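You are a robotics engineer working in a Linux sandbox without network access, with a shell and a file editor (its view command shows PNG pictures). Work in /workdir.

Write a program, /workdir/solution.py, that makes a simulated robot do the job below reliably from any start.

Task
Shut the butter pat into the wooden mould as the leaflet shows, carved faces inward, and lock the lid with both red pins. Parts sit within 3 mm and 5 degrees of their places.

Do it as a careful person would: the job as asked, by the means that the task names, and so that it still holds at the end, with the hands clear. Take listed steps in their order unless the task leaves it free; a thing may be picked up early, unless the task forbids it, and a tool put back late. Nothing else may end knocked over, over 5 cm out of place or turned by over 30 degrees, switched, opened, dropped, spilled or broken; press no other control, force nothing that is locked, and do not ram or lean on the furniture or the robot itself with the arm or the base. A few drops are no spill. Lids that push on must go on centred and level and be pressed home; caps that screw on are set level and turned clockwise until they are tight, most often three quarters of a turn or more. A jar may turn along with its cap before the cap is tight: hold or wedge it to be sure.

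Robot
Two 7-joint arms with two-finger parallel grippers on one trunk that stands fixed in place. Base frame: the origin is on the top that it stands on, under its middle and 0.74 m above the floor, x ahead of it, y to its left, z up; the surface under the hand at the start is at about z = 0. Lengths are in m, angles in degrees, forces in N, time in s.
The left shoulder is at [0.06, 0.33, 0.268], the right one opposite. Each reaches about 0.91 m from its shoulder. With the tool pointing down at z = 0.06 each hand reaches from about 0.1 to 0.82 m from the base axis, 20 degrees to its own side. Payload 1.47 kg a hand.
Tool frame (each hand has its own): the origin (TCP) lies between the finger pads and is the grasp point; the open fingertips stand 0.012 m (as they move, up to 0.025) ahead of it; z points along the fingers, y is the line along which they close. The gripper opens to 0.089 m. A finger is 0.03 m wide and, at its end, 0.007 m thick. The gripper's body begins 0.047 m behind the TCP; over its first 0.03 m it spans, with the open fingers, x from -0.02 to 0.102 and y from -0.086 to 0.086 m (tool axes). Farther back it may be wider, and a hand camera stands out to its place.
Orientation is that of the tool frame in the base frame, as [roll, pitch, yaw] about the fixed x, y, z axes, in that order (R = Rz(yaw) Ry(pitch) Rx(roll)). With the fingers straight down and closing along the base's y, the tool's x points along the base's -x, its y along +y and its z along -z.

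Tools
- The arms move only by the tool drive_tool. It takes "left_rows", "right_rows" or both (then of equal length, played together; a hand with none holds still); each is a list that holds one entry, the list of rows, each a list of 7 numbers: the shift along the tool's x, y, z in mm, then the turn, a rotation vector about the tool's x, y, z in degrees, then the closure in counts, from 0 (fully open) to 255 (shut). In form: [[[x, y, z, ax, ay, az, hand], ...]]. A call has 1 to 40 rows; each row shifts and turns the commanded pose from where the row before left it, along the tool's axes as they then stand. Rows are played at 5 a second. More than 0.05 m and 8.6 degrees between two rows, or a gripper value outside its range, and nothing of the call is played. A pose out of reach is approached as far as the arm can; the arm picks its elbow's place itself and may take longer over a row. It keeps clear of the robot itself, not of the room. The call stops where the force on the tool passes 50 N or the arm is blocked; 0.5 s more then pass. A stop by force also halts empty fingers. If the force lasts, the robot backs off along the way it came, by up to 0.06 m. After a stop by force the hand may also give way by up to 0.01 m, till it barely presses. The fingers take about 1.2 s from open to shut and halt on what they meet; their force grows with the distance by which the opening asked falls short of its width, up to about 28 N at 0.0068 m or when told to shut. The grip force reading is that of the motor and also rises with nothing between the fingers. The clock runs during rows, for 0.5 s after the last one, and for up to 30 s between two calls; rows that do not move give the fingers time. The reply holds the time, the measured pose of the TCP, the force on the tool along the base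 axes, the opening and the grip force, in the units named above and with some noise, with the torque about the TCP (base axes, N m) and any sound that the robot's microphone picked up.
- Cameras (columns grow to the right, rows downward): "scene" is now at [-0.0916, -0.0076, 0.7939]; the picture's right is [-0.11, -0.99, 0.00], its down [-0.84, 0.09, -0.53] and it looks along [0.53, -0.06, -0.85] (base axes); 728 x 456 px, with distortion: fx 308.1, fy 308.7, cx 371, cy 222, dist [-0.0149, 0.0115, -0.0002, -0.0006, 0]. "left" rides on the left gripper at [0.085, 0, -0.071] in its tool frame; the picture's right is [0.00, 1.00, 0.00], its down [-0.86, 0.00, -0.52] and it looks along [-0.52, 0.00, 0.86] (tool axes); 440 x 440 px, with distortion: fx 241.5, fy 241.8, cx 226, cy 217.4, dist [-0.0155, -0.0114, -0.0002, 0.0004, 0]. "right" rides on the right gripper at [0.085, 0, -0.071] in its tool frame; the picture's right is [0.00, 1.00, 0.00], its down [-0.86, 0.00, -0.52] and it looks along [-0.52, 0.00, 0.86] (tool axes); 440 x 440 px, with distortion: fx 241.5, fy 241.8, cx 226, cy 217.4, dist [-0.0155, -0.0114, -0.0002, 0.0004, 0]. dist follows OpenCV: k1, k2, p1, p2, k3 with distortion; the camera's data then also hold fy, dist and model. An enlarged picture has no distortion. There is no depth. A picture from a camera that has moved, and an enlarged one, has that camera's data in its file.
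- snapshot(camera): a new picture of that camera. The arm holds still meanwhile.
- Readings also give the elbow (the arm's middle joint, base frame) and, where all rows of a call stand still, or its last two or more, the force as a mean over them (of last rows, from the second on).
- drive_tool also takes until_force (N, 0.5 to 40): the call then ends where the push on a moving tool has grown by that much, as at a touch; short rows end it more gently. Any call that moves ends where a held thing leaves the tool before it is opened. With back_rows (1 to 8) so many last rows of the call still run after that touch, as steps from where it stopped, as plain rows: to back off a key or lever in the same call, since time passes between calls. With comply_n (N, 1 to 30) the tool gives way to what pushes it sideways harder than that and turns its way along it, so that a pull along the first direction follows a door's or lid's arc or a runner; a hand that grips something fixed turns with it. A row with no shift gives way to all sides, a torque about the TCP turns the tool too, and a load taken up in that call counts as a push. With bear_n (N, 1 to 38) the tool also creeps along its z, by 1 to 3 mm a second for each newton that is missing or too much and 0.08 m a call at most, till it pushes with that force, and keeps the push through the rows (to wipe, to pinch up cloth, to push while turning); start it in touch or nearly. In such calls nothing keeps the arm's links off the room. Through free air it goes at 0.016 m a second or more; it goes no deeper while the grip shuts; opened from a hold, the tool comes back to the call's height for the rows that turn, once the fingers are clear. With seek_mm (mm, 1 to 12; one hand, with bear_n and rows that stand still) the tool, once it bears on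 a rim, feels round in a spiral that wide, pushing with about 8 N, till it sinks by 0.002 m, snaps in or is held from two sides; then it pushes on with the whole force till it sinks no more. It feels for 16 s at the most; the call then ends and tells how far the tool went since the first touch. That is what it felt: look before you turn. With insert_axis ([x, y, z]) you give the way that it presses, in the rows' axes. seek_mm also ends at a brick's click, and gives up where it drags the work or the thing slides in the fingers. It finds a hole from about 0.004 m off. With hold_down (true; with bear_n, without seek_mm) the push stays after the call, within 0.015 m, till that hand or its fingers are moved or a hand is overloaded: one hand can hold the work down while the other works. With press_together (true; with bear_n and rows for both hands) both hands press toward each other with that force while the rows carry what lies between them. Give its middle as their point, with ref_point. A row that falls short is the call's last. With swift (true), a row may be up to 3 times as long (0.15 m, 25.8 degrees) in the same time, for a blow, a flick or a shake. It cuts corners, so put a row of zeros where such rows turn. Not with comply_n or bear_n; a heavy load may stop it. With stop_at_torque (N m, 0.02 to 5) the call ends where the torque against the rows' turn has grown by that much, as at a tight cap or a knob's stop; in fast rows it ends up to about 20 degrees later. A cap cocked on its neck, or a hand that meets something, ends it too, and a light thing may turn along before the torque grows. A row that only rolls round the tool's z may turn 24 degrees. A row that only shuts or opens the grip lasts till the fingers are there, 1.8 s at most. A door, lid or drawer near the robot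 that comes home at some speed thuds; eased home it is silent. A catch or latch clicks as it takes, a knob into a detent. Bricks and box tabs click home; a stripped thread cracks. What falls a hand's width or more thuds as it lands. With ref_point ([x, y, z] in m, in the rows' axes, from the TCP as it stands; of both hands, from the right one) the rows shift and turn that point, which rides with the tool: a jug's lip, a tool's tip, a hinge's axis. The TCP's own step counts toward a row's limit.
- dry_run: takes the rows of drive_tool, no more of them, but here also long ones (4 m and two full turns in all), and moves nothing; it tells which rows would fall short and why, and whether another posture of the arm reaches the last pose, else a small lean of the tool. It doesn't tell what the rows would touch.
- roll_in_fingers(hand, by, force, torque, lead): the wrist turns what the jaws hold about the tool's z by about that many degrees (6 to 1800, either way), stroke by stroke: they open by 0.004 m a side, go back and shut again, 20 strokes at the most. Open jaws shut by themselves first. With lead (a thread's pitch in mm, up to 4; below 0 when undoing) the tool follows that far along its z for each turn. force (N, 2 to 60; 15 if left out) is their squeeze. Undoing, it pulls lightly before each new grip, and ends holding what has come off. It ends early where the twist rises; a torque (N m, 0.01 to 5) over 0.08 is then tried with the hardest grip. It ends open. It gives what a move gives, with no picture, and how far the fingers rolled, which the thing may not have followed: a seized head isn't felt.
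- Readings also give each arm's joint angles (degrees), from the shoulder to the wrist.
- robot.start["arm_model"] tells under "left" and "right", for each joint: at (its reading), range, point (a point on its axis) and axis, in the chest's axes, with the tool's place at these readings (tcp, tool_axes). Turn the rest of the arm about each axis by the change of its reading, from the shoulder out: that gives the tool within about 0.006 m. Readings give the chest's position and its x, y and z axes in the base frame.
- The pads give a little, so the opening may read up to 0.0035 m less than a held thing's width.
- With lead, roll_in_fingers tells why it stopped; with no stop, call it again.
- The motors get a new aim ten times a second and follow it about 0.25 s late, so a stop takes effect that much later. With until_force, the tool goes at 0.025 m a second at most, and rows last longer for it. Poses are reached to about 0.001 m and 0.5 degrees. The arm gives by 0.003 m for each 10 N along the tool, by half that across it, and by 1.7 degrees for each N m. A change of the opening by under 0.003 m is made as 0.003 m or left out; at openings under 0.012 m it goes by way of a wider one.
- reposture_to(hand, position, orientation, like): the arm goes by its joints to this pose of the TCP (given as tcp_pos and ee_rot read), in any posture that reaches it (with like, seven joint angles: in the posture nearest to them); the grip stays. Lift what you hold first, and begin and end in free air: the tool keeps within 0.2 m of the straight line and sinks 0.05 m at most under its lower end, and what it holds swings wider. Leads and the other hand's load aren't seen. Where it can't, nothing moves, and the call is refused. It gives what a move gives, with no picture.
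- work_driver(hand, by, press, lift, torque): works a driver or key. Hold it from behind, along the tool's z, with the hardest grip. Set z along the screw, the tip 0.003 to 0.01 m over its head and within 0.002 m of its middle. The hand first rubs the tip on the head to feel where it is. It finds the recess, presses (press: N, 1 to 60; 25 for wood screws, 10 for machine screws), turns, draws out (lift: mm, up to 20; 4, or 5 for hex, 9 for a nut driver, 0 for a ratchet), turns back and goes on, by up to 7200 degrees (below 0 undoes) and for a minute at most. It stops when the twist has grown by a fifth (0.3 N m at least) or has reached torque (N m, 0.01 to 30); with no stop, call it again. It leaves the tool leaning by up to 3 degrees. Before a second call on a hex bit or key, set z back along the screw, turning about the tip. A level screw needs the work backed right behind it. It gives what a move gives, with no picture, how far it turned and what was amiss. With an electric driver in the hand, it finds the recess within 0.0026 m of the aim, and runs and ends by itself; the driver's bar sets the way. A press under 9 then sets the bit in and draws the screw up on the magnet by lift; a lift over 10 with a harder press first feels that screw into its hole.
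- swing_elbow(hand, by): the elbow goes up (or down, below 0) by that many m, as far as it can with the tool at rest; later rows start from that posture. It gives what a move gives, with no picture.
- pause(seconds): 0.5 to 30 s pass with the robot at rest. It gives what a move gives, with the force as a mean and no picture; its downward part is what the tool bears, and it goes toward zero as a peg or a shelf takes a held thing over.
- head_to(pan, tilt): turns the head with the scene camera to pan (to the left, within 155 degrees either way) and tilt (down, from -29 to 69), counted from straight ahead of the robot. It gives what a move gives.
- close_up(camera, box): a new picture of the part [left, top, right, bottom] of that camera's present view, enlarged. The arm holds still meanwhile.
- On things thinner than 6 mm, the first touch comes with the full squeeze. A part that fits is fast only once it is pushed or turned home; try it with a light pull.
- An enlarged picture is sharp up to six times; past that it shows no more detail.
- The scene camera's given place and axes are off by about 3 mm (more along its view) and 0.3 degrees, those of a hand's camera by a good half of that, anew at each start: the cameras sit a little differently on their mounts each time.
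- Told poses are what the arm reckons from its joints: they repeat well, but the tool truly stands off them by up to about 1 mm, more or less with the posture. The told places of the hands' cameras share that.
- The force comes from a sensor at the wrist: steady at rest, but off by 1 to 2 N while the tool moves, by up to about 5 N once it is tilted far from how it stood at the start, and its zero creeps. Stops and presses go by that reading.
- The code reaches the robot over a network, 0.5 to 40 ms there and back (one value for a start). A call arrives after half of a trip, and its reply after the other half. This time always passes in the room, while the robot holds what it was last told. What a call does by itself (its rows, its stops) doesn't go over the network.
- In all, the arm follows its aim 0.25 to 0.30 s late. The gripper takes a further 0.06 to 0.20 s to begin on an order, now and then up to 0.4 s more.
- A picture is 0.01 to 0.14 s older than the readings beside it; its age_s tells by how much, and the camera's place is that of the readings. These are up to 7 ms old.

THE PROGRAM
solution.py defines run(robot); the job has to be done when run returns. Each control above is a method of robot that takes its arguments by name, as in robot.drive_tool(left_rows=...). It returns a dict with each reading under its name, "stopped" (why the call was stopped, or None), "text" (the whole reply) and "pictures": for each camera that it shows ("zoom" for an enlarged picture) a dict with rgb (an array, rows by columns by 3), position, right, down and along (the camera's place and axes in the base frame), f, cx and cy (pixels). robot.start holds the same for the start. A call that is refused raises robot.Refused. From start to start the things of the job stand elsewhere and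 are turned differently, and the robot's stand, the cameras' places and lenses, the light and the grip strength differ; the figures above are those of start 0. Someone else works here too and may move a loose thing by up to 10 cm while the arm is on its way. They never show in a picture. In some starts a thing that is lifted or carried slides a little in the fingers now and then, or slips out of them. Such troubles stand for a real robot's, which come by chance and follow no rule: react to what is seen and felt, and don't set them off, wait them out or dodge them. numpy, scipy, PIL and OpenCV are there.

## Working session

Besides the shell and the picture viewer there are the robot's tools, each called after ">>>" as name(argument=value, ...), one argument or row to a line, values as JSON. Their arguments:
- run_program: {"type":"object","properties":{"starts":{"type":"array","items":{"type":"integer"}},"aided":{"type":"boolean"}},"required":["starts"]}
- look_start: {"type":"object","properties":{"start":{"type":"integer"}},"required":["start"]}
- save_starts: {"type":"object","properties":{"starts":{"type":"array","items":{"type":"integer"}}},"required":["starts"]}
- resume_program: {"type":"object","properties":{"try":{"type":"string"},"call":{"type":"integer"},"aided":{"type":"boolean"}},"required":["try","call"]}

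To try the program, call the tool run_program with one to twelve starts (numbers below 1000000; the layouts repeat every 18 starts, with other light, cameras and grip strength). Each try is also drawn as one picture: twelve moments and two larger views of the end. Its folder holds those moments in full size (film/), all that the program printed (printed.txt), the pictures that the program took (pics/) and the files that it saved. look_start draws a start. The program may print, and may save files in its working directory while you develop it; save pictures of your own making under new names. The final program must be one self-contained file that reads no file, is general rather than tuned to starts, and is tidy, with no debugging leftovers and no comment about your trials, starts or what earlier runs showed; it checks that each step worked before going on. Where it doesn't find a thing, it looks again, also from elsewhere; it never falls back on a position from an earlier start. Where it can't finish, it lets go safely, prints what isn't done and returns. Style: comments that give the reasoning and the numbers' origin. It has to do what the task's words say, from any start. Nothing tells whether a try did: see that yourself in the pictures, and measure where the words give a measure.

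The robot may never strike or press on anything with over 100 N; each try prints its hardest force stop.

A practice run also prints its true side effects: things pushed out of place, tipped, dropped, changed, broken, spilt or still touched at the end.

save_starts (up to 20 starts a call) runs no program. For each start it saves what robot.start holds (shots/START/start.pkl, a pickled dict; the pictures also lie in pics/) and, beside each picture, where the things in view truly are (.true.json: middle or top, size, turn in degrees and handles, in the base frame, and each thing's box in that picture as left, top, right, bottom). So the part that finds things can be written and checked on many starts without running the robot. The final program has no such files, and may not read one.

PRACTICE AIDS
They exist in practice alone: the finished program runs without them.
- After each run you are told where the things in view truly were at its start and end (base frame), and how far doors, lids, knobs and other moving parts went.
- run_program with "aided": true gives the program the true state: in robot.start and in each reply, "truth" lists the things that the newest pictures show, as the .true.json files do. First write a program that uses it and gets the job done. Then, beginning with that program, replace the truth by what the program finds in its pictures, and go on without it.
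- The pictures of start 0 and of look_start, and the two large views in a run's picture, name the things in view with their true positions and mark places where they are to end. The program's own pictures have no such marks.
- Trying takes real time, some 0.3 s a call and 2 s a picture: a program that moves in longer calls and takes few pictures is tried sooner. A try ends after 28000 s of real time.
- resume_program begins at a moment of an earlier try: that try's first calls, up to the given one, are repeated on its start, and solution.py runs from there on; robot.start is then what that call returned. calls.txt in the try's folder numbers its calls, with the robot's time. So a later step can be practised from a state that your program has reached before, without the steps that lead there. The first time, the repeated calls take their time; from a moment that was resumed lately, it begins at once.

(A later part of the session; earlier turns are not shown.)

```bash
cd /workdir; cat dev/job.py
```

```text
from hold import *


# ---------------------------------------------------------------------------------------------
# Getting about and finding things
# ---------------------------------------------------------------------------------------------

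ORDER = ("tall side", "low side", "butter", "lid", "pin")       # as on the leaflet
# The task allows 3 mm and 5 degrees; a part of that is kept for the measurement's error.
IN_PLACE = 2.5 * MM, 4


class Scout:
    def __init__(self, rig, table, planner):
        self.rig, self.table, self.planner = rig, table, planner

    def go(self, arm, posture):
        """Moves one arm; the other gets out of the way first."""
        try:
            arm.other.travel(PARKED, self.table.standing())
        except NoWay:
            self.park()
        arm.travel(posture, self.table.standing())

    def park(self):
        """Each arm may be in the other's way, so the first is tried again after the second."""
        first, second = sorted(self.rig.arms, key=lambda arm: (arm.load is not None, abs(arm.q - PARKED).max()))
        with contextlib.suppress(NoWay):
            first.travel(PARKED, self.table.standing())
        for arm in (second, first):
            arm.travel(PARKED, self.table.standing())

    def begin(self):
        for arm in self.rig.arms:       # above all that may stand on the table
            arm.move(shift(z=max(0, 0.37 - arm.T[2, 3])) @ arm.T)
            arm.calibrate()
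            arm.set_opening(30 * MM)
        self.survey()

    def survey(self):
        """Seeks anew, with the scene camera, whatever isn't where it was."""
        self.park()
        self.table.survey(self.rig.overview(), *TABLE)
        places = np.concatenate([thing.corners for thing in self.table.standing()] + [[arm.shoulder for arm in self.rig.arms]])
        self.rig.area = places[:, :2].min(0) - 0.05, places[:, :2].max(0) + 0.05

    def inspect(self, point, azimuths, slants, distance):
        """Brings an empty hand's camera to look at the point; gives that arm, or None if none gets there."""
        outlooks = [(k / 2, azimuth, slant, distance) for azimuth in azimuths for k, slant in enumerate(slants)]
        found = self.planner.viewpoint([arm for arm in self.rig.arms if arm.load is None], point, outlooks)
        if found is None:
            return None
        self.go(*found)
        return found[0]

    def look_twice(self, spot, reach):
        """Pictures, from two sides, of what is within reach of a spot. The nearest big thing ties them together."""
        table, views, azimuths = self.table, [], np.arange(0, 360, 30)
        marks = sorted(table.loose(*FLAT), key=lambda mark: np.linalg.norm(mark.middle - spot))[:1]
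        for _ in range(2):
            arm = self.inspect(spot, azimuths, (35, 25, 45), 0.32)
            if arm:
                view = arm.look(spot + np.array(round_piece([(reach, 0)])))
                for mark in marks:
                    table.align(view, mark) if views else table.track(mark, view, 0.02)
                views.append(view)
                azimuths = math.degrees(math.atan2(*(view.eye - spot)[1::-1])) + np.array([60, -60, 90, -90, 120, -120])
        return views

    def retrieve(self, thing, spot=None):
        """Looks for a part that has fallen, by default round where it was last; tells whether it is found."""
        spot = np.r_[(apply(thing.last, thing.shape.middle) if spot is None else spot)[:2], 0.03]
        views = self.look_twice(spot, RUMMAGE)
        found = views and self.table.rummage(thing, views, spot)
        for view in views:
            self.table.read_faces(view)
        return found

    def search(self, kind):
        """Looks for a thing that the scene camera doesn't show: from close by, round the board and the rack first."""
        table = self.table
        lost = [thing for thing in table.things if thing.kind == kind and kind in PARTS and thing.T is None and thing.last is not None]
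        spots = [apply(thing.last, thing.shape.middle) for thing in lost] + [thing.middle for thing in table.loose("board", "rack", "base")]
        grid = [np.array([x, y, 0]) for x, y in itertools.product(*(np.arange(low + 0.1, high, 0.25) for low, high in TABLE.T))]
        for spot in spots + sorted(grid, key=lambda p: min((np.linalg.norm(p - s) for s in spots), default=0)):
            if any(self.retrieve(thing, spot) for thing in lost[:1]):
                return
            arm = self.inspect(spot, range(0, 360, 45), (15, 30, 45), 0.36)
            if arm:
                table.survey(arm.look(), spot[:2] - 0.22, spot[:2] + 0.22)
            if table.loose(kind):
                return

    def read_faces(self, side):
        """Looks at a side's faces; from 42 degrees off plumb on, its neighbour in the rack hides the flower."""
        near = [other for other in self.table.loose(*SIDES) if np.linalg.norm(other.middle - side.middle) < 0.2]
        for azimuths in ((90, 270), (90,), (270,)):
            arm = self.inspect(side.middle, heading(side.T) + np.array(azimuths), (35, 28, 42), 0.27)
            if arm:
                self.table.sort_sides(arm.look(np.concatenate([other.corners for other in near])))
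            if side.faced or side.T is None:        # it may have turned out to be of the other kind
                return
        self.table.lose(side)
        raise Trouble(f"the carved face of a {side.kind} can't be told")

    def find(self, kind):
        """The loose things of that kind, once at least one is known."""
        for seek in (None, self.survey, lambda: self.search(kind)):
            if seek:
                seek()
            while unread := [side for side in self.table.loose(kind) if not side.faced]:
                self.read_faces(unread[0])
            if self.table.loose(kind):
                return self.table.loose(kind)
        raise Trouble(f"the {kind} is nowhere to be seen")

    def check_on(self, things):
        """Takes a close look at things and their neighbours, whose poses from afar are a few millimetres off."""
        for thing in things:
            arm = not thing.fallen and self.inspect(thing.middle, range(0, 360, 45), (15, 30, 45), 0.27)
            if arm and not self.table.track_around(thing, arm.look()):
                self.table.lose(thing)

    def review(self):
        """Tells whether the parts that were fitted last are still in place; they hold the others there."""
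        table, base, in_place = self.table, self.table.base, True
        parts = next(filter(None, map(table.fitted, ORDER[::-1])), [])
        views = self.look_twice(base.middle, 0.13) if parts and base.T is not None else []
        if not views or table.match(base, base.T, views).merit < 0.58:
            return not parts
        for part in parts:
            found = table.match(part, part.T, views, spread(3, 3))
            if found.merit > 0.7:
                part.T, part.seat = found.T, inv(base.T) @ found.T
                gone = not any(np.less(misfit(part, base.T @ seat), IN_PLACE).all() for seat in SEATS[part.kind])
            else:
                gone = found.merit < 0.45 and found.seen > 0.3
            if gone:
                table.lose(part)
                table.rummage(part, views, base.middle)
                in_place = False
        return in_place


# ---------------------------------------------------------------------------------------------
# Fitting one part
# ---------------------------------------------------------------------------------------------

TOUCH = 3.5         # N: just above the 2 N by which the force reading is off in a move
# mm by which the opening asked falls short of the butter's width. Butter and pads give by 1 mm for each 2.2 N,
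# after the first 1.1 mm; so this grips with some 4 N: enough for its weight of 1 N, and well under the 7 N that dent it.
BUTTER_SQUEEZE = 3
# Where to aim (mm, across the way in) when a part that looks well aimed still catches: the joints' play is 0.6 mm.
NUDGES = np.array([(0, 0), (0, 0), (0.7, 0), (-0.7, 0), (0, 0.7), (0, -0.7), (0.9, 0.9), (-0.9, -0.9), (0.9, -0.9), (-0.9, 0.9)]) * MM


class Moved(Trouble):
    """The base isn't where it was."""


class Fitting:
    """One go at taking a part of some kind and fitting it."""

    def __init__(self, scout, kind):
        self.scout, self.rig, self.table, self.planner = scout, scout.rig, scout.table, scout.planner
        self.kind, self.handling, self.base = kind, HANDLING[kind], scout.table.base
        self.thing = self.arm = self.grasp = self.home = self.watcher = self.seat = None

    def run(self):
        if not self.lodged():
            fittable = self.approach()
            self.pick()
            if not fittable:
                raise Trouble(f"the {self.kind} has to be laid down in a better way")
            self.deliver()
            self.finish()
        elif self.kind in ("butter", "pin"):
            self.come_back()
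            self.finish()
        self.thing.seat, self.thing.fallen = inv(self.base.T) @ self.thing.T, False

    def lodged(self):
        """Whether a part is in its place already, or so near it that a push will do: the butter
        anywhere on the mould's floor, a pin with its tip in the hole."""
        self.scout.find("base")
        near = {"butter": (12 * MM, 10), "pin": (38 * MM, 15)}.get(self.kind, IN_PLACE)
        for self.thing, self.seat in itertools.product(self.scout.find(self.kind), self.planner.free_seats(self.kind)):
            if np.less(misfit(self.thing, self.base.T @ self.seat), near).all():
                if self.kind != "pin" or self.left() >= 0 and self.aside() < 6 * MM:
                    return True
        self.thing = self.seat = None
        return False

    # ----- taking it

    def choose(self):
        """The plan for the next part, and whether that is to fit it or only to get it to lie better.
        A part that lies on the base is in the way of the others."""
        planner = self.planner
        for looked in (False, True):
            self.scout.find("base")
            things = self.scout.find(self.kind)
            things = [thing for thing in things if self.table.over(self.base, thing.middle)] or things
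            plan = planner.fetch(things, grasps(self.kind), planner.ways_in)
            if plan:
                return plan, True
            if not looked:
                self.scout.check_on(things)
        planner.awkward += [thing.T for thing in things]
        plan = planner.fetch(things, rescue_grasps(self.kind), functools.partial(planner.ways_down, spots=planner.clearings(things[0])))
        plan = plan or planner.fetch(things[:1], planner.drags(things[0]))
        if plan is None:
            self.thing = things[0]      # to be measured again
            raise Trouble(f"no hand can take the {self.kind}")
        return plan, False

    def approach(self):
        """Brings a hand just over a part, looking at it on the way down. Tells whether it can be fitted so."""
        for _ in range(3):
            (self.thing, self.arm, self.grasp, posture), fittable = self.choose()
            if not self.arm.calibrated:
                self.arm.calibrate()
            self.planner.tried.append((self.arm, self.planner.reach(self.thing, self.grasp)[1]))
            self.arm.set_opening(self.grasp.open * MM)
            self.scout.go(self.arm, posture)
            if self.hover():
                return fittable
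            self.withdraw()
            if self.thing.T is None:
                self.scout.retrieve(self.thing) if self.thing.fallen else self.scout.survey()
        raise Trouble(f"the {self.kind} isn't where it was seen")

    def hover(self):
        """Comes down till the fingertips are just above the part. Tells whether it still lies as planned."""
        table, thing, arm, planned = self.table, self.thing, self.arm, self.thing.T
        for height in (0.06, 0.035, None):
            if not (table.track_around(thing, arm.look()) and table.track(thing, arm.look(thing.corners), 0.02)):
                table.lose(thing)
                return False
            if apart(planned, thing.T)[0] > 0.025 or self.planner.room(thing, self.grasp) < CLEARANCE / 2:
                return False
            if height and arm.feel(self.planner.reach(thing, self.grasp)[1] @ shift(z=-height), TOUCH + 1):
                raise Trouble(f"the hand met something over the {self.kind}")
        return True

    def pick(self):
        thing, arm, grasp = self.thing, self.arm, self.grasp
        _, at, after = self.planner.reach(thing, grasp)
        if arm.feel(at @ shift(z=-0.028), TOUCH + 1) or arm.feel(at, TOUCH + 1):
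            if apart(arm.T, at)[0] > 2.5 * MM:      # else it is the table, a little higher than reckoned
                raise Trouble(f"the hand met something over the {self.kind}")
            arm.feel(shift(z=1.5 * MM) @ arm.T, 15)
        if not grasp.width:
            arm.drag(grasp.stroke)
            arm.feel(arm.aim @ shift(z=-0.04), 12)
            raise Trouble(f"the {self.kind} had to be dragged to where a hand can take it")
        self.grip_softly() if self.kind == "butter" else arm.set_opening(0)
        if not self.holds() or abs(arm.opening - grasp.width * MM) > 4 * MM:
            arm.set_opening(grasp.open * MM)
            raise Trouble(f"the fingers missed the {self.kind}")
        thing.held, arm.load, self.home = True, Body(thing.shape, inv(grasp.tool)), thing.T @ grasp.spin
        self.step(after, 15)

    def grip_softly(self):
        """Fingers that come from far overshoot, and the least step is 3 mm; so each go starts from 3 mm over the butter's width."""
        arm, opening = self.arm, (self.grasp.width - BUTTER_SQUEEZE) * MM
        for _ in range(5):
            arm.set_opening((self.grasp.width + 3) * MM)
            arm.set_opening(opening)
            forces = [self.rig.call("pause", seconds=1)[f"{arm.name}_finger_force"] for _ in range(2)]
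            if 2.4 <= min(forces) and max(forces) <= 6:
                return
            if abs(forces[1] - forces[0]) < 1:
                opening += np.clip((forces[1] - 4) / 2.2, -0.7, 0.7) * MM

    def holds(self):
        """Fingers that stand free read next to no force, unless they are shut; the lightest grip reads 2.4 N.
        After a slip they take a moment to settle."""
        arm = self.arm
        if arm.jolted or arm.squeeze < 2:
            self.rig.call("pause", seconds=0.8)
            arm.jolted = False
        return arm.squeeze > 1.2 and arm.opening > 4 * MM

    def step(self, T, force=TOUCH, creep=False):
        """A slow move with the part in the hand; tells whether it was stopped."""
        stopped = self.arm.creep(T, force) if creep else self.arm.feel(T, force)
        if not self.holds():
            raise Trouble(f"the {self.kind} has slipped out")
        return stopped

    def carry(self, ways):
        """Takes the part to the start of the best of the ways; gives where that one leads."""
        arm = self.arm
        self.seat = self.watcher = None
        grasp = self.grasp._replace(tool=inv(arm.load.T))
        delivery = self.planner.delivery(arm, self.thing, grasp, arm.aim, arm.q[None], np.zeros(1), ways)
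        if delivery is None:
            raise NoWay(f"the {arm.name} hand has nowhere to take the {self.kind}")
        if isinstance(delivery.route, list):
            arm.other.travel(PARKED, self.table.standing())
            arm.move(*delivery.route)
        else:
            self.withdraw()
            self.scout.go(arm, delivery.route)
        if not self.holds():
            raise Trouble(f"the {self.kind} has slipped out")
        self.thing.T = arm.T @ arm.load.T
        return delivery.goal

    def bring(self):
        """Carries the part over a free seat, and has the other hand watch it there."""
        arm, base, tool = self.arm, self.base, inv(self.arm.load.T)
        self.scout.find("base")
        seat = self.carry(self.planner.ways_in)
        planned, view = base.T, arm.look()
        if not (self.table.track(base, view, 0.02) or self.table.track(base, view, 0.12)):
            self.scout.survey()
            raise Moved("the base isn't where it was seen")
        way = self.planner.way_in(self.thing, seat, tool)
        if apart(planned, base.T)[0] > 0.02 or way is None:
            raise Moved("the base keeps moving")
        self.seat = seat
        self.watch(way, tool)

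    def watch(self, way, tool):
        found = self.planner.watchpoint(self.arm, self.thing, way, tool)
        if found:
            with contextlib.suppress(NoWay):
                self.arm.other.travel(found[1], self.table.standing())
                self.watcher = self.arm.other

    def deliver(self):
        for goes_left in (3, 2, 1, 0):
            try:
                self.bring()
                self.insert()
                break
            except Moved:
                if not goes_left:
                    raise
                self.withdraw()
        self.let_go(self.handling.release)
        if self.kind != "pin":      # it drops the rest of the way
            self.thing.T = self.base.T @ self.seat

    def let_go(self, opening):
        thing, arm = self.thing, self.arm
        thing.T, thing.held, arm.load = arm.T @ arm.load.T, False, None
        arm.set_opening(opening * MM)

    # ----- measuring it against the base

    def views(self, close):
        """Pictures of the part and the base together, so that the cameras' errors cancel; the
        watcher's comes last. `close` adds enlarged ones of the part's ends."""
        table, base, thing, arm = self.table, self.base, self.thing, self.arm
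        both = np.r_[base.corners, thing.corners]
        views, before = [arm.look(both)], base.T
        if not table.track(base, views[0], 0.02):
            raise Moved("the base isn't where it was seen")
        if close:
            corners = thing.shape.corners
            ends = [corners] if self.kind in ROUND_ABOUT else [corners[side * corners[:, 0] > corners[:, 0].max() - 0.022] for side in (1, -1)]
            ahead = shift(*(0.012 * self.way)) @ thing.T
            views += [arm.look(np.r_[apply(thing.T, end), apply(ahead, end)]) for end in ends]
            table.put(base, table.match(base, base.T, views, reach=1.5 * MM).T)
        if not thing.held:
            thing.T = base.T @ inv(before) @ thing.T
        if self.watcher:
            view = self.watcher.look(both)
            views += [view] * table.align(view, base)
        return views

    def measure(self, views, sigma, offsets):
        """Updates the part's pose; if it isn't about where it was, it is sought at those offsets."""
        thing, wide = self.thing, views[:1] + views[1:][-1:]
        finds = [self.table.match(thing, thing.T, wide, sigma, 3 * MM)]
        if finds[0].merit < 0.78:
            finds += [self.table.match(thing, shift(*offset) @ thing.T, wide, sigma) for offset in offsets]
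        found = self.table.match(thing, max(finds, key=lambda find: find.merit).T, views, sigma, 1.5 * MM)
        if found.merit < 0.5:
            raise Trouble(f"the {self.kind} isn't where it should be")
        thing.T = found.T

    def sight(self, close=True):
        """Measures how the part lies in the fingers. The pads hold it centred and square
        between them, if it is flat; along them it may have slid and turned."""
        arm = self.arm
        self.thing.T = arm.T @ arm.load.T
        play = spread((4, 1, 4), (0.7, 4, 0.7) if self.kind in SIDES else (2, 4, 3)).reshape(2, 3)
        slides = [arm.T[:3, :3] @ np.array([x, 0, z]) * MM for x in (-12, -6, 0, 6, 12) for z in (-6, 0, 6, 12)]
        self.measure(self.views(close), np.sqrt(play ** 2 @ arm.load.T[:3, :3] ** 2).ravel(), slides)
        arm.load.T = inv(arm.T) @ self.thing.T

    @property
    def way(self):
        """The direction in which the part goes in."""
        return (self.base.T @ self.seat)[:3, 0] if self.kind == "pin" else -self.base.T[:3, 2]

    def miss(self):
        """From the part's middle to where that is to be."""
        T = self.arm.T @ self.arm.load.T if self.thing.held else self.thing.T
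        return apply(self.base.T @ self.seat - T, self.thing.shape.middle)

    def left(self):
        """How far the part still has to go."""
        return self.miss() @ self.way

    def aside(self):
        """How far it is beside its way."""
        return np.linalg.norm(np.cross(self.miss(), self.way))

    # ----- putting it in

    def hand(self, distance, nudge=(0, 0)):
        """The hand's pose that puts the part that far from its seat."""
        seat = self.seat @ (shift(0, *nudge) if self.kind == "pin" else shift(*nudge))
        return self.base.T @ off_seat(self.kind, seat, distance) @ inv(self.arm.load.T)

    def onward(self, distance):
        return shift(*(distance * self.way)) @ self.arm.aim

    def shortfall(self):
        short = self.planner.shortfall(self.kind, self.seat, inv(self.arm.load.T))
        if short is None:
            raise Trouble(f"the {self.kind} has slid too far in the fingers")
        return short

    def pass_gate(self, gate):
        """Takes aim just before the part meets an edge, and creeps 5 mm past it."""
        for nudge in NUDGES:
            self.step(self.hand(gate + 10 * MM))
            self.sight()
            self.step(self.hand(gate + 7 * MM, nudge))
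            if not self.step(self.hand(max(self.shortfall(), gate - 5 * MM), nudge), creep=True):
                return
            self.step(self.onward(-4 * MM), 15)
        raise Trouble(f"the {self.kind} keeps catching on an edge")

    def insert(self):
        gates = np.array(self.handling.gates) * MM
        self.sight(close=False)
        self.step(self.base.T @ over_seat(self.kind, self.seat) @ inv(self.arm.load.T))
        for force in (TOUCH + 1, TOUCH + 4, TOUCH + 8):
            for gate in gates:
                self.pass_gate(gate)
            short = self.shortfall()
            if self.kind == "butter":       # nothing guides it, so it is steered all the way
                self.step(self.hand(short), creep=True)
            else:                           # aimed past the seat, it ends with a touch
                self.step(self.onward(self.left() - (short or -1.5 * MM)), force)
            self.sight()
            if self.left() < self.shortfall() + 2 * MM and self.aside() < 2 * MM:
                return
            gates = gates[-1:]
            self.step(self.onward(self.left() - gates[0] - 5 * MM), 15)
        raise Trouble(f"the {self.kind} doesn't go in")

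    # ----- once it is let go

    def over_butter(self, yaw, height):
        """The shut hand, upright, with its fingertips that far over the butter's top."""
        return shift(*self.thing.middle[:2], self.base.T[2, 3] + height) @ from_above(0, 18 + 46, yaw)

    def come_back(self):
        """Brings a shut hand to a pin or the butter that isn't quite in its place."""
        if self.kind == "pin":
            pushes = [self.base.T @ self.seat @ pusher(back) for back in (self.left() + 7 * MM, 0)]
            ways = [[shift(z=0.07) @ pushes[0]] + pushes]
        else:
            ways = [[self.over_butter(yaw, height) for height in (0.08, 0)] for yaw in range(0, 360, 45)]
        found = self.planner.errand(ways)
        if found is None:
            raise Trouble(f"no hand can reach the {self.kind}")
        self.arm, posture, way = found
        self.arm.set_opening(0)
        self.scout.go(self.arm, posture)
        self.views(False)       # tells where the base is by this hand's reckoning
        self.watch(way, inv(self.thing.T) @ way[1])

    def push_pin(self):
        """Pushes the pin home with the edge of the shut fingers, and measures it after each push."""
        arm, back, error, ended = self.arm, self.left(), 0, None

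        def hand(back):
            return self.base.T @ self.seat @ shift(error) @ pusher(back)

        def behind(T):
            return (hand(0) - T)[:3, 3] @ self.way

        arm.feel(self.onward(max(-0.015, behind(arm.aim) - back - 7 * MM)), TOUCH)      # level, till it is off the lid's ear
        if arm.feel(hand(back + 7 * MM), TOUCH + 1):
            raise Trouble("the hand met something behind the pin")
        arm.set_opening(0)
        for force in (TOUCH, TOUCH, TOUCH, TOUCH + 1, TOUCH + 2, TOUCH + 4):
            # It tips over the edge of the lid's ear, 15 mm before the post's middle, till its tip has used up 2.1 mm of play.
            sag = (back > 15 * MM) * 2.1 * MM / min(47 * MM - back, 21 * MM)
            self.thing.T = self.base.T @ self.seat @ shift(-15 * MM, 0, -0.9 * MM) @ turn(Y, -math.degrees(sag)) @ shift(15 * MM - back)
            self.measure(self.views(True), spread((4, 1, 1.5), 3), [d * MM * self.way for d in (-9, -6, -3, 3, 6, 9)])
            back = self.left()
            if back < 1.2 * MM:
                return
            if ended is not None:       # the fingers weren't where they were thought to be, unless the mould went along
                error += np.clip(back - behind(ended), 0, 2 * MM)
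            stopped = any(arm.feel(hand(to), force) for to in [back + 3 * MM] + [10 * MM] * int(back > 10 * MM) + [0])
            ended, back = None if stopped else arm.T, min(back, behind(arm.T))
            arm.feel(self.onward(-5 * MM), 15)

    def centre_butter(self):
        """The butter may skid as it lands. The shut fingertips drag it back by its top."""
        arm = self.arm
        arm.set_opening(0)
        for height in (0.04, 5 * MM):
            if arm.feel(self.over_butter(heading(arm.T), height), TOUCH):
                raise Trouble("the hand met something over the butter")
        arm.drag(self.miss() * [1, 1, 0])

    def finish(self):
        """Brings the part the rest of the way, takes the hand away and checks the result."""
        if self.kind == "pin":
            self.push_pin()
        for drags_left in (4, 3, 2, 1, 0):
            self.withdraw()
            offsets = np.array(box((-5, 0, 5), (-5, 0, 5), (0, 8))) * MM
            self.measure(self.views(True), spread((3, 3, 2), 2), offsets)
            if self.kind != "butter" or self.aside() < 1.5 * MM or self.left() > 8 * MM or not drags_left:
                break
            self.centre_butter()
        distance, angle = misfit(self.thing, self.base.T @ self.seat)
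        if not np.less((distance, angle), IN_PLACE).all():
            raise Trouble(f"the {self.kind} sits {distance / MM:.0f} mm and {angle:.0f} degrees off its place")

    def withdraw(self):
        """Straight up, till the fingertips and what they hold are clear of the mould's 118 mm."""
        arm = self.arm
        if arm.load and self.kind == "pin" and self.seat is not None:
            arm.feel(self.onward(min(0, self.left() - 0.06)), 12)
        lowest = apply(arm.T @ arm.load.T, arm.load.shape.corners)[:, 2].min() if arm.load else arm.T[2, 3] - 0.025
        if lowest < 0.14:
            arm.feel(shift(z=min(0.03, 0.14 - lowest)) @ arm.aim, 12)
        if lowest < 0.11:
            arm.feel(shift(z=0.11 - lowest) @ arm.aim, 12)

    # ----- after a mishap

    def lay_down(self):
        """Sets the part on a clear spot of the table, else where it was taken from, else on what is under it."""
        arm, spots = self.arm, self.planner.clearings(self.thing)

        def ways(thing, grasp, start):
            yield from self.planner.ways_down(thing, grasp, start, spots)
            yield 20, self.home, [shift(z=CARRY) @ self.home @ grasp.tool, self.home @ grasp.tool]

        with contextlib.suppress(NoWay):
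            self.carry(ways)
        lowest = apply(arm.aim @ arm.load.T, self.thing.shape.corners)[:, 2].min()
        if not self.step(shift(z=min(0, 0.015 - lowest)) @ arm.aim):
            self.step(shift(z=-0.025) @ arm.aim)
        self.let_go(self.grasp.open)
        arm.feel(arm.aim @ shift(z=-0.035), TOUCH + 1)

    def clear_hand(self):
        """Leaves the hand empty and clear of everything."""
        if self.arm is None:
            return
        if self.thing.held and self.holds():
            self.withdraw()
            self.lay_down()
        elif self.thing.held:
            self.let_go(self.grasp.width + 2)
        self.withdraw()

    def recover(self):
        """Finds out what has become of the part and of the others."""
        thing, scout = self.thing, self.scout
        self.clear_hand()
        self.arm = None
        if thing is not None and thing.seat is None:
            self.table.lose(thing)
            scout.retrieve(thing)
            self.thing = None
        scout.survey()
        scout.review()


# ---------------------------------------------------------------------------------------------
# The job
# ---------------------------------------------------------------------------------------------

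GOES = 12       # mishaps are rare, and a fallen part may take three goes


def to_do(table):
    """The kinds of the parts that aren't fitted, in the leaflet's order."""
    return [thing.kind for kind in ORDER for thing in table.things if thing.kind == kind and thing.seat is None]


def run(robot):
    rig, table = Rig(robot), Table()
    scout, fitting = Scout(rig, table, Planner(rig, table)), None
    for _ in range(GOES):
        try:
            fitting.recover() if fitting else scout.begin()
            while to_do(table):
                fitting = Fitting(scout, to_do(table)[0])
                fitting.run()
            if scout.review():
                scout.park()
                print("Done: the mould is shut and locked.")
                return
        except Trouble as trouble:
            print(f"Taking stock again, as {trouble}.")
    for step in (fitting.clear_hand, scout.park) if fitting else ():
        with contextlib.suppress(Trouble):
            step()
    print(f"Not done: {', '.join(to_do(table)) or 'the last check'}.")
```

```bash
cd /workdir; cat dev/hold.py
```

```text
from rig import *
from table import *


# ---------------------------------------------------------------------------------------------
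# How each part is held and where it goes
# ---------------------------------------------------------------------------------------------

# width: between the pads; open, release: the opening to come and to let go with; gates: how far
# from its seat the part first meets something, the tight one last; short: how far from its seat it
# is let go as a rule, for want of room for the fingers, and how far at most (all mm). The butter
# slips down the rest of the way; a pin is pushed, and from 32 mm on it would tip out of its hole.
Handling = collections.namedtuple("Handling", "width open release gates short")
HANDLING = {"tall side": Handling(10, 30, 30, (8,), (0, 5)), "low side": Handling(10, 30, 18, (60, 29), (0, 17)),
            "butter": Handling(56, 78, 66, (60,), (30, 40)), "lid": Handling(30, 55, 55, (37,), (0, 22)),
            "pin": Handling(10, 20, 20, (50,), (22, 29))}
# Seats in the base's frame. A side's carved face is its +y face, so it looks at the middle.
SEATS = {"tall side": [turn(Z, a) @ shift(0, -40 * MM, 10 * MM) for a in (0, 180)],
         "low side": [turn(Z, a) @ shift(0, -40 * MM, 18 * MM) for a in (90, 270)],
         "butter": [turn(Z, a) @ shift(z=18 * MM) for a in range(0, 360, 45)],
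         "lid": [turn(Z, a) @ shift(z=68 * MM) for a in (0, 180)],
         "pin": [shift(x * MM, 0, 95.9 * MM) @ turn(Z, a) for x in (78, -78) for a in (90, 270)]}
CLEARANCE = 1.5 * MM        # between the hand and what it isn't to touch
CARRY = 0.14                # the height of what is carried: 25 mm above the posts' tops

# spin: a turn that leaves the thing as it is; tool: the hand's pose in the frame so turned; width, open: mm;
# stroke: the hand's first shift from there. With no width, the shut hand only drags the thing.
Grasp = collections.namedtuple("Grasp", "cost spin tool width open stroke", defaults=[0.03 * Z])
# goal: a seat, or a pose on the table; route: poses to pass, or a posture to go to; posture: which of those offered it starts from.
Delivery = collections.namedtuple("Delivery", "cost posture goal route")


def from_above(width, height, yaw=0, lean=0, aside=0):
    """The pose of a hand, open by `width`, with the fingertips at that height (mm). It leans toward its
    camera, in the plane of the pads, and stands `aside` mm to the camera's side of the middle."""
    return turn(Z, yaw) @ shift(aside * MM, 0, height * MM) @ turn(X, 180) @ turn(Y, -lean) @ shift(z=-fingertip(width * MM))


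def by_corners(width, height, yaw, lean, aside=0):
    """Like from_above, but it is the pads' lowest corners that are at that place."""
    return from_above(width, height, yaw, lean, aside) @ shift(-np.sign(lean) * 15.5 * MM)


def grasps(kind):
    """The grasps with which a part can be fitted."""
    width, opening = HANDLING[kind][:2]

    def grasp(cost, *how, spin=np.eye(4)):
        return Grasp(cost, spin, from_above(width, *how), width, opening)

    if kind == "tall side":
        return [grasp(abs(lean) / 10, 43, yaw, lean) for yaw in (0, 180) for lean in (0, 20, -20)]
    if kind == "low side":      # held upright, the finger's link meets the post before the side is down
        return [grasp(cost, 44, yaw, lean, aside) for yaw in (0, 180) for cost, lean, aside in ((0, 22, 8), (0.5, 0, 0), (2, -22, -8))]
    if kind == "butter":        # by its top 14 mm, as there is no room for fingers in the mould
        return [grasp(abs(lean) / 10, 32, 0, lean, spin=turn(Z, yaw)) for yaw in range(0, 360, 30) for lean in (0, 15, -15, -30)]
    if kind == "lid":           # from across it the camera sees both ears
        return [grasp(abs(lean) / 15 + (yaw % 180 == 0), 33, yaw, lean) for yaw in (90, 270, 0, 180) for lean in (0, 15, -15, 30, -30)]
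    # A pin is taken between its cradles; to reach a far one the hand rolls round it. The fingertips have to pass
    # over the lid's ear, 6 mm under the pin's axis; leaning back they do so, and yet reach well past the axis.
    return [grasp(cost + abs(roll) / 20 + abs(aside) / 2, height, 0, lean, aside, spin=turn(Z, yaw) @ turn(X, roll))
            for cost, height, lean in ((0, -4.5, -15), (1, -3, 0)) for yaw in (0, 180)
            for roll in (0, 15, -15, 25, -25, 35, -35, 45, -45) for aside in (0, 2.5, -2.5)]


@functools.lru_cache(None)
def rescue_grasps(kind):
    """More grasps, for a part that has fallen: good only for laying it down in a better way or place."""
    width, opening = HANDLING[kind][:2]
    shape, same, more = SHAPES[kind], np.eye(4), []
    top, middle = shape.high[2] / MM, shift(*shape.middle)
    if kind in SIDES:
        more += [Grasp(1, same, from_above(width, top - 16, yaw, lean, aside), width, opening)
                 for yaw in (0, 180) for lean in (0, 25, -25, -45) for aside in (0, 25, -25, 50, -50)]
        # Flat on the table it is taken by its notches, with one corner of each pad 6 mm deep in them;
        # a quarter turn about the line between the pads then stands it up.
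        for yaw, lean, corner in itertools.product((90, 270), (35, -55, 55, -35, 75, -75, 90, -90, 125, -125, 145, -145),
                                                   (48, 56, 71) if kind == "tall side" else (8, 21, 25)):
            c, s = math.cos(math.radians(lean)), math.sin(math.radians(lean))
            tool = from_above(68.8, corner - np.sign(c) * 15.5 * abs(s), yaw, lean, np.sign(s) * (15.5 * abs(c) - 1))
            more.append(Grasp(0, same, tool, 68.8, 73))
        for roll, yaw, lean, aside in itertools.product((90, -90), (0, 180), (0, 25, -25), (0, 15, -15)):       # across its height
            more.append(Grasp(1, same, middle @ turn(X, roll) @ from_above(top, abs(lean) / 4 - 2, yaw, lean, aside), top, top + 14))
    if kind == "butter":        # on its side: through its middle, leaning toward either end, or by its flat ends
        for flip, yaw in itertools.product((0, 180), (0, 180, 20, -20, 160, 200)):
            spin = middle @ turn(X, flip) @ turn(Z, yaw) @ inv(middle)
            more += [Grasp(0, spin, middle @ turn(Y, lean) @ from_above(width, -8), width, 68) for lean in (35, -55, 45, -35, 20, 90)]
            more += [Grasp(1, spin, middle @ turn(Y, 90) @ from_above(top, 0, 90), top, top + 16)]
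    if kind == "lid":           # by its knob from any side; upside down by its plug, to be stood on its edge first
        more += [Grasp(abs(lean) / 30, same, from_above(width, 36, yaw, lean), width, 44)
                 for yaw in range(0, 360, 30) for lean in (0, 25, -25, 45, -50)]
        more += [Grasp(1, same, turn(X, 180) @ by_corners(66, -7.5, yaw, lean, aside), 66, 78)
                 for yaw in (90, 270) for lean in (0, 25, 40, -25, -40, -55) for aside in (0, 20, -20)]
    if kind == "pin":           # across it or, if it lies along something, by its ends; the pads reach 3 mm under its axis
        for yaw in (0, 180):
            more += [Grasp(abs(roll) / 20, turn(Z, yaw) @ turn(X, roll), by_corners(width, -3, 0, lean, aside), width, 16)
                     for roll in (0, 20, -20, 40, -40) for lean in (0, 25, -25, -50) for aside in (0, 15, -15, 30, -30)]
            more += [Grasp(2, same, by_corners(70, -3, yaw + 90, lean), 70, 80) for lean in (0, 30, -30, 45, -45, -55, -65)]
            more += [Grasp(3, same, from_above(70, -3, yaw + 90 + skew, 0, aside), 70, 80) for skew in (0, 6, -6) for aside in (7, -7, 12, -12)]

    def bites(grasp):
        """Whether the pads, each 2.5 mm further in, would be well inside the part."""
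        pads = box(np.arange(-15, 15.1), (grasp.width / 2 - 2.5, 2.5 - grasp.width / 2), fingertip(grasp.width * MM) / MM - np.arange(30))
        return shape.distance(apply(grasp.tool, np.array(pads) * MM)).min() < -1.5 * MM

    def passes(grasp):
        return all(shape.distance(apply(grasp.tool @ shift(z=-back * MM), hand_points(round(grasp.open)))).min() > 0.8 * MM for back in (0, 4, 10))

    return grasps(kind) + [grasp for grasp in more if bites(grasp) and passes(grasp)]


def off_seat(kind, seat, distance):
    """The pose that far from the seat along the way in."""
    return seat @ shift(-distance) if kind == "pin" else shift(z=distance) @ seat


def over_seat(kind, seat):
    """Where the way in starts."""
    T = off_seat(kind, seat, (HANDLING[kind].gates[0] + 10) * MM)
    return shift(z=CARRY - T[2, 3]) @ T


def misfit(thing, T):
    """How far (m, degrees) a thing is from the pose T; a round one's turn about its axis doesn't count."""
    offset = apply(T - thing.T, thing.shape.middle)
    if thing.kind not in ROUND_ABOUT:
        return np.linalg.norm(offset), apart(T, thing.T)[1]
    if thing.kind == "butter":      # in the mould its foot is hidden, so its height is only roughly seen
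        offset[2] = max(0, abs(offset[2]) - 4 * MM)
    axis = ROUND_ABOUT[thing.kind]
    return np.linalg.norm(offset), math.degrees(math.acos(min(1, abs(T[:3, axis] @ thing.T[:3, axis]))))


def pusher(back):
    """The shut hand at the tail of a pin that is `back` from its seat: half a pin (35 mm) and half a finger
    (15.5 mm) behind it. Let go, the tail sags, and dragged downward by the fingers it would jam like a
    drawer; so they rise by 0.35 mm for each mm, which is faster than the tail does, till the pin has tipped level."""
    return shift(-back - 50.5 * MM, 0, -0.35 * max(0, back - 10 * MM)) @ from_above(0, -6)


def looking_at(point, azimuth, slant, distance):
    """The pose of an upright camera that has the point in the middle of its picture."""
    return shift(*point) @ turn(Z, azimuth + 90) @ turn(X, 180 + slant) @ shift(z=-distance)


def placed(T, balls):
    return np.c_[apply(T, balls[:, :3]), balls[:, 3]]


class Planner:
    """Chooses arm, grasp, seat and postures together, so that a part that is picked up can be fitted."""

    def __init__(self, rig, table):
        self.rig, self.table = rig, table
        self.shortfalls = {}
        self.tried = []         # (arm, the hand's pose) of grasps so far: one that failed isn't the first choice again
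        self.awkward = []       # poses from which a part couldn't be fitted: it isn't laid down so again

    def free_seats(self, kind):
        return [seat for seat in SEATS[kind] if all(apart(seat, part.seat)[0] > 0.02 for part in self.table.fitted(kind))]

    def shortfall(self, kind, seat, tool):
        """How far from its seat the part has to be let go, for the opening hand to touch nothing; None if that is too far."""
        handling, parts = HANDLING[kind], tuple(self.table.fitted())
        bodies = [Body(SHAPES["base"], np.eye(4))] + [Body(part.shape, part.seat) for part in parts]
        key = kind, parts, seat.tobytes(), tool.tobytes()
        if key not in self.shortfalls:
            distances = np.arange(max(0, handling.short[0] - 5), handling.short[1] + 1) * MM
            self.shortfalls[key] = next((distance for distance in distances
                                         if all(hand_gap(off_seat(kind, seat, distance) @ tool, opening * MM, bodies) > CLEARANCE
                                                for opening in (handling.width, handling.release))), None)
        return self.shortfalls[key]

    def way_in(self, thing, seat, tool):
        """The hand's poses from over the seat to where it is done; None if the hand has no room."""
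        kind, base = thing.kind, self.table.base
        short = self.shortfall(kind, seat, tool)
        if short is None:
            return None
        poses = [over_seat(kind, seat) @ tool] + [off_seat(kind, seat, d) @ tool for d in ((HANDLING[kind].gates[0] + 10) * MM, short)]
        if kind == "pin":
            poses += [seat @ pusher(short + 7 * MM), seat @ pusher(0)]
        poses = [base.T @ T for T in poses]
        loose = [other for other in self.table.standing(thing) if other is not base and other.seat is None]
        return poses if all(hand_gap(T, HANDLING[kind].release * MM, loose) > 5 * MM for T in poses) else None

    def ways_in(self, thing, grasp, start):
        """(cost, seat, the hand's poses) for each free seat, those with the least turn from `start` first."""
        for seat in sorted(self.free_seats(thing.kind), key=lambda seat: apart(start, self.table.base.T @ seat @ grasp.tool)[1]):
            way = self.way_in(thing, seat, grasp.tool)
            if way:
                yield max(0, self.shortfall(thing.kind, seat, grasp.tool) / MM - HANDLING[thing.kind].short[0]) / 5, seat, way

    def clearings(self, thing):
        """Free spots near a thing. Between the things that stand on the table there is sure to be table."""
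        bodies = self.table.standing(thing)
        hull = ConvexHull(np.concatenate([body.corners[:, :2] for body in bodies])).equations
        spots = np.array(box(np.arange(0.22, 0.66, 0.02), np.arange(-0.44, 0.45, 0.02), (0.01,)))
        spots = spots[(spots[:, :2] @ hull[:, :2].T + hull[:, 2]).max(1) < 0] * [1, 1, 0]
        room = np.min([body.shape.distance(apply(inv(body.T), spots + 5 * MM * Z)) for body in bodies], 0)
        costs, chosen = np.linalg.norm(spots - thing.middle, axis=1) + 5 * np.maximum(0, 0.11 - room), []
        for i in np.argsort(costs):
            if room[i] > thing.shape.radius + 0.01 and all(np.linalg.norm(spots[i] - spot) > 0.08 for spot in chosen):
                chosen.append(spots[i])
        return chosen[:4]

    def ways_down(self, thing, grasp, start, spots):
        """Like ways_in, for laying the thing on one of the spots: upright if the grasp allows it, else on its side."""
        bodies, shape = self.table.standing(thing), thing.shape
        tipped = [turn(Y if thing.kind == "butter" else X, angle) for angle in (90, -90) if thing.kind != "pin"]
        for toll, R in [(0, np.eye(4))] + [(10, R) for R in tipped]:
            rest = R @ shift(*-shape.middle)
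            rest[2, 3] -= apply(rest, shape.corners)[:, 2].min()
            fall = max(0, 1.1 * CLEARANCE - hand_gap(rest @ grasp.tool, grasp.open * MM, ()))       # where the fingers meet the table first
            if fall < (6 if thing.kind == "pin" else 2) * MM:
                yaws = sorted(range(0, 360, 30), key=lambda yaw: apart(start, turn(Z, yaw) @ rest @ grasp.tool)[1])
                for (k, spot), yaw in itertools.product(enumerate(spots), yaws[:7]):
                    goal = shift(*spot[:2], fall) @ turn(Z, yaw) @ rest
                    at = goal @ grasp.tool
                    way = [shift(z=CARRY) @ at, at, at @ shift(z=-0.035)]
                    if all(hand_gap(T, grasp.open * MM, bodies) > CLEARANCE for T in way + [shift(z=0.04) @ at]):
                        yield toll + k / 2 + 4 * sum(np.less(apart(T, goal), (0.06, 50)).all() for T in self.awkward), goal, way

    def delivery(self, arm, thing, grasp, start, postures, costs, ways, bound=np.inf):
        """The best of the ways for a hand that holds the thing and stands at `start` in one of the
        postures. A load is best carried low and straight; failing that, the arm goes by its joints."""
        bodies, best = self.table.standing(thing), None
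        riders = arm.riders(grasp.width * MM + 0.015, Body(thing.shape, inv(grasp.tool)))
        for cost_of_way, goal, way in ways(thing, grasp, start):
            raised = shift(z=max(0, way[0][2, 3] - start[2, 3])) @ start
            halfway, angle = raised @ twist(untwist(inv(raised) @ way[0]) / 2), apart(raised, way[0])[1]
            other_way_round = pose(halfway[:3, 3], turn(Z, 180)[:3, :3] @ halfway[:3, :3])
            for via, toll in ((halfway, angle / 200), (other_way_round, (360 - angle) / 200), (None, 5)):
                toll += cost_of_way
                if toll + costs.min() >= bound or via is other_way_round and (angle < 90 or halfway[2, 2] > -0.8):
                    continue
                if via is None:
                    ends, worst = arm.postures(way, riders, bodies)
                    routes = [(worst[j] + 0.3 * np.linalg.norm(end - q), i, end) for j, end in enumerate(ends)
                              for i, q in enumerate(postures) if end[5] * q[5] > 0]       # flipping the wrist would tip the load
                else:
                    swept = [T for A, B in ((raised, via), (via, way[0])) for T in between(A, B, 0.03, 15)]
                    if self.rig.gap(np.concatenate([placed(T, riders) for T in swept]), bodies) < 5 * MM:
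                        continue
                    worst = arm.flow(postures, [start, raised, via] + way, riders, bodies)[1]
                    routes = [(cost, i, [raised, via, way[0]]) for i, cost in enumerate(worst)]
                for cost, i, route in routes:
                    if toll + costs[i] + cost < bound:
                        bound = toll + costs[i] + cost
                        best = Delivery(bound, i, goal, route)
        return best

    def blocked(self, thing, start, stroke):
        """Whether the thing, shifted by `start`, would run into something on that stroke."""
        bodies, offsets = self.table.standing(thing), np.linspace(start, start + stroke, 11)[1:] + 2 * MM * Z
        return any(edge_gap(Body(thing.shape, shift(*offset) @ thing.T), bodies) < -1 * MM for offset in offsets)

    def covered(self, thing, start=np.zeros(3)):
        return self.blocked(thing, start, 0.1 * Z)

    def slides(self, thing):
        """Level strokes of 45 mm that take a thing into the open. The best end 0.2 m from the base's
        middle: there the mould isn't in the hand's way, and the arms still reach well."""
        strokes = [turn(Z, heading(thing.T) + angle)[:3, 0] * 0.045 for angle in range(0, 360, 15)]
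        strokes = [stroke for stroke in strokes if not self.blocked(thing, np.zeros(3), stroke) and not self.covered(thing, stroke)]
        return sorted(strokes, key=lambda stroke: abs(np.linalg.norm((thing.middle + stroke - self.table.base.middle)[:2]) - 0.2))

    def drags(self, thing):
        """Ways to drag a thing by its top; the shut fingertips start 3 mm over it."""
        points = apply(thing.T, thing.shape.points[::len(thing.shape.points) // 250])
        top, lifts, hands = thing.corners[:, 2].max(), np.arange(-1, 30) * MM, []
        spots = apply(thing.T, thing.shape.middle + np.array([(0, 0, 0), (0.8, 0, 0), (-0.8, 0, 0)]) * thing.shape.high)
        for spot, yaw, aside, lean, roll in itertools.product(spots, range(0, 360, 90), (0, 12, -12), (0, 15, -15, -40), (0, 35, -35)):
            T = shift(*spot[:2], top) @ turn(Z, heading(thing.T) + yaw) @ turn(X, roll) @ from_above(0, 0, 0, lean) @ shift(aside * MM)
            gaps = hand_shape(0).distance(apply(inv(T), points - lifts[:, None, None] * Z))
            touch = len(lifts) - 1 - np.argmax(gaps.min(1)[::-1] < 0)
            if gaps[touch].min() < 0 and points[gaps[touch].argmin(), 2] > top - 1.5 * MM:      # lower down it would skid off
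                hands.append((abs(roll) / 35, inv(thing.T) @ shift(z=lifts[touch] + 4 * MM) @ T))
        strokes = self.slides(thing)
        if thing.kind == "pin":     # across its axis it soon rolls from under the fingers
            strokes.sort(key=lambda stroke: abs(unit(stroke) @ thing.T[:3, 0]) < 0.9)
        return [Grasp(2 * k + cost, np.eye(4), tool, 0, 0, stroke) for k, stroke in enumerate(strokes[:6]) for cost, tool in hands]

    def reach(self, thing, grasp):
        """The hand's poses before, at and after the grasp."""
        T = thing.T @ grasp.spin @ grasp.tool
        return T @ shift(z=-0.08), T, shift(*grasp.stroke) @ T

    def room(self, thing, grasp):
        """The least gap round the hand as it comes down on the thing, shuts and makes its stroke."""
        (_, T, after), bodies, gap = self.reach(thing, grasp), self.table.standing(thing), np.inf
        coming = [(T @ shift(z=-back), grasp.open) for back in (0, 0.025, 0.05)]
        for hand, opening in [(hand, grasp.width) for hand in (T, after, (T + after) / 2)] + coming:
            gap = min(gap, hand_gap(hand, opening * MM, bodies))
            if gap < 0:
                break
        return gap

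    def fetch(self, things, choices, ways=None):
        """The best (thing, arm, grasp, posture to start from) with which one of the ways can then be gone, or None."""
        best, least, pairs = None, np.inf, []
        for thing in things:        # one that has got under something is pulled out first
            pulls = self.slides(thing)[::4] if ways and thing.fallen and self.covered(thing) else []
            pairs += [(grasp._replace(stroke=pull + 3 * MM * Z), thing) for grasp in choices for pull in pulls] or [(grasp, thing) for grasp in choices]
        for grasp, thing in sorted(pairs, key=lambda pair: pair[0].cost):
            if grasp.cost + 0.5 >= least:
                break
            poses, bodies = self.reach(thing, grasp), self.table.standing(thing)
            room = self.room(thing, grasp) if poses[1][2, 2] < -0.3 else 0
            for arm in self.rig.arms if room > CLEARANCE else ():
                failures = sum(other is arm and np.less(apart(T, poses[1]), (0.008, 8)).all() for other, T in self.tried)
                toll, riders = grasp.cost + max(0, 4 * MM - room) / MM + 3 * failures, arm.riders(grasp.open * MM)
                if toll + 0.5 >= least or failures > 2:
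                    continue
                postures, costs = arm.postures(poses, riders, bodies)
                if len(postures):
                    costs = costs + toll + 0.1 * np.linalg.norm(arm.q - postures, axis=1)
                    delivery = Delivery(costs.min(), costs.argmin(), None, None)
                    if ways:
                        lifted = arm.flow(postures, poses, riders, bodies)[0]
                        delivery = self.delivery(arm, thing, grasp, poses[-1], lifted, costs, ways, least - 0.2)
                    if delivery and delivery.cost < least:
                        best, least = (thing, arm, grasp, postures[delivery.posture]), delivery.cost
        return best

    def errand(self, ways):
        """The best (arm, posture, way) for a shut hand to go one of the ways, or None."""
        bodies, best, least = self.table.standing(), None, np.inf
        for way, arm in itertools.product(ways, self.rig.arms):
            postures, costs = arm.postures(way, arm.riders(0), bodies)
            for q, cost in zip(postures, costs + 0.1 * np.linalg.norm(arm.q - postures, axis=1)):
                if cost < least:
                    best, least = (arm, q, way), cost
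        return best

    def viewpoint(self, arms, point, outlooks, avoid=None):
        """The best (arm, posture) for a hand's camera to look at the point. Each outlook is a cost
        and the camera's place: its azimuth, its slant from plumb and its distance."""
        best, least, bodies = None, np.inf, self.table.standing()
        for (toll, azimuth, slant, distance), arm, spin in itertools.product(sorted(outlooks), arms, (0, 60, -60, 180)):
            # The fingers fill the lower part of the picture, so the point is put 10 degrees above its middle.
            T = looking_at(point, azimuth, slant, distance) @ turn(Z, spin) @ turn(X, -10) @ inv(arm.lens)
            toll, riders = toll + abs(spin) / 90, arm.riders()
            if toll < least and self.rig.gap(placed(T, riders), bodies) > 0.03:
                postures, costs = arm.postures([T], riders, bodies, avoid)
                for q, cost in zip(postures, toll + costs + 0.1 * np.linalg.norm(arm.q - postures, axis=1)):
                    if cost < least:
                        best, least = (arm, q), cost
        return best

    def watchpoint(self, arm, thing, way, tool):
        """Where the other hand can watch this one go its way with the thing. What slides in the fingers does so
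        along the pads, which the holding hand's camera sees edge-on; so the other looks at the pads face-on."""
        riders, bodies, q = arm.riders(load=arm.load), self.table.standing(), arm.q[None]
        swept = [arm.standing()]
        for A, B in zip([arm.T] + way, way):
            q = arm.flow(q, [A, B], riders, bodies)[0]
            swept.append(arm.balls(q[0], riders))
        swept = np.concatenate(swept) + [0, 0, 0, 0.01]
        points = apply(way[1] @ inv(tool), thing.shape.points[::7])
        screens = [body for body in bodies if body is not thing] + [Body(hand_shape(round(arm.opening / MM)), way[1])]
        point, outlooks = (2 * points.mean(0) + self.table.base.middle) / 3, []
        for side, off, slant, distance in itertools.product((90, -90), (0, 20, -20, 40, -40, 55, -55), (55, 42), (0.34, 0.42)):
            azimuth = heading(way[1]) + side + off
            eye = looking_at(point, azimuth, slant, distance)[:3, 3]
            hidden = np.any([body.hides(eye, points, 0) for body in screens], 0).mean()
            sight_line = np.c_[np.linspace(eye, point, 12)[:9], np.full(9, 0.02)]
            if ball_gaps(sight_line, swept[swept[:, 3] > 0.054]).min() > 0:
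                outlooks.append((5 * hidden + (off / 40) ** 2 + (slant < 50) / 2 + (distance > 0.4) / 2, azimuth, slant, distance))
        return self.viewpoint([arm.other], point, outlooks, swept)
```

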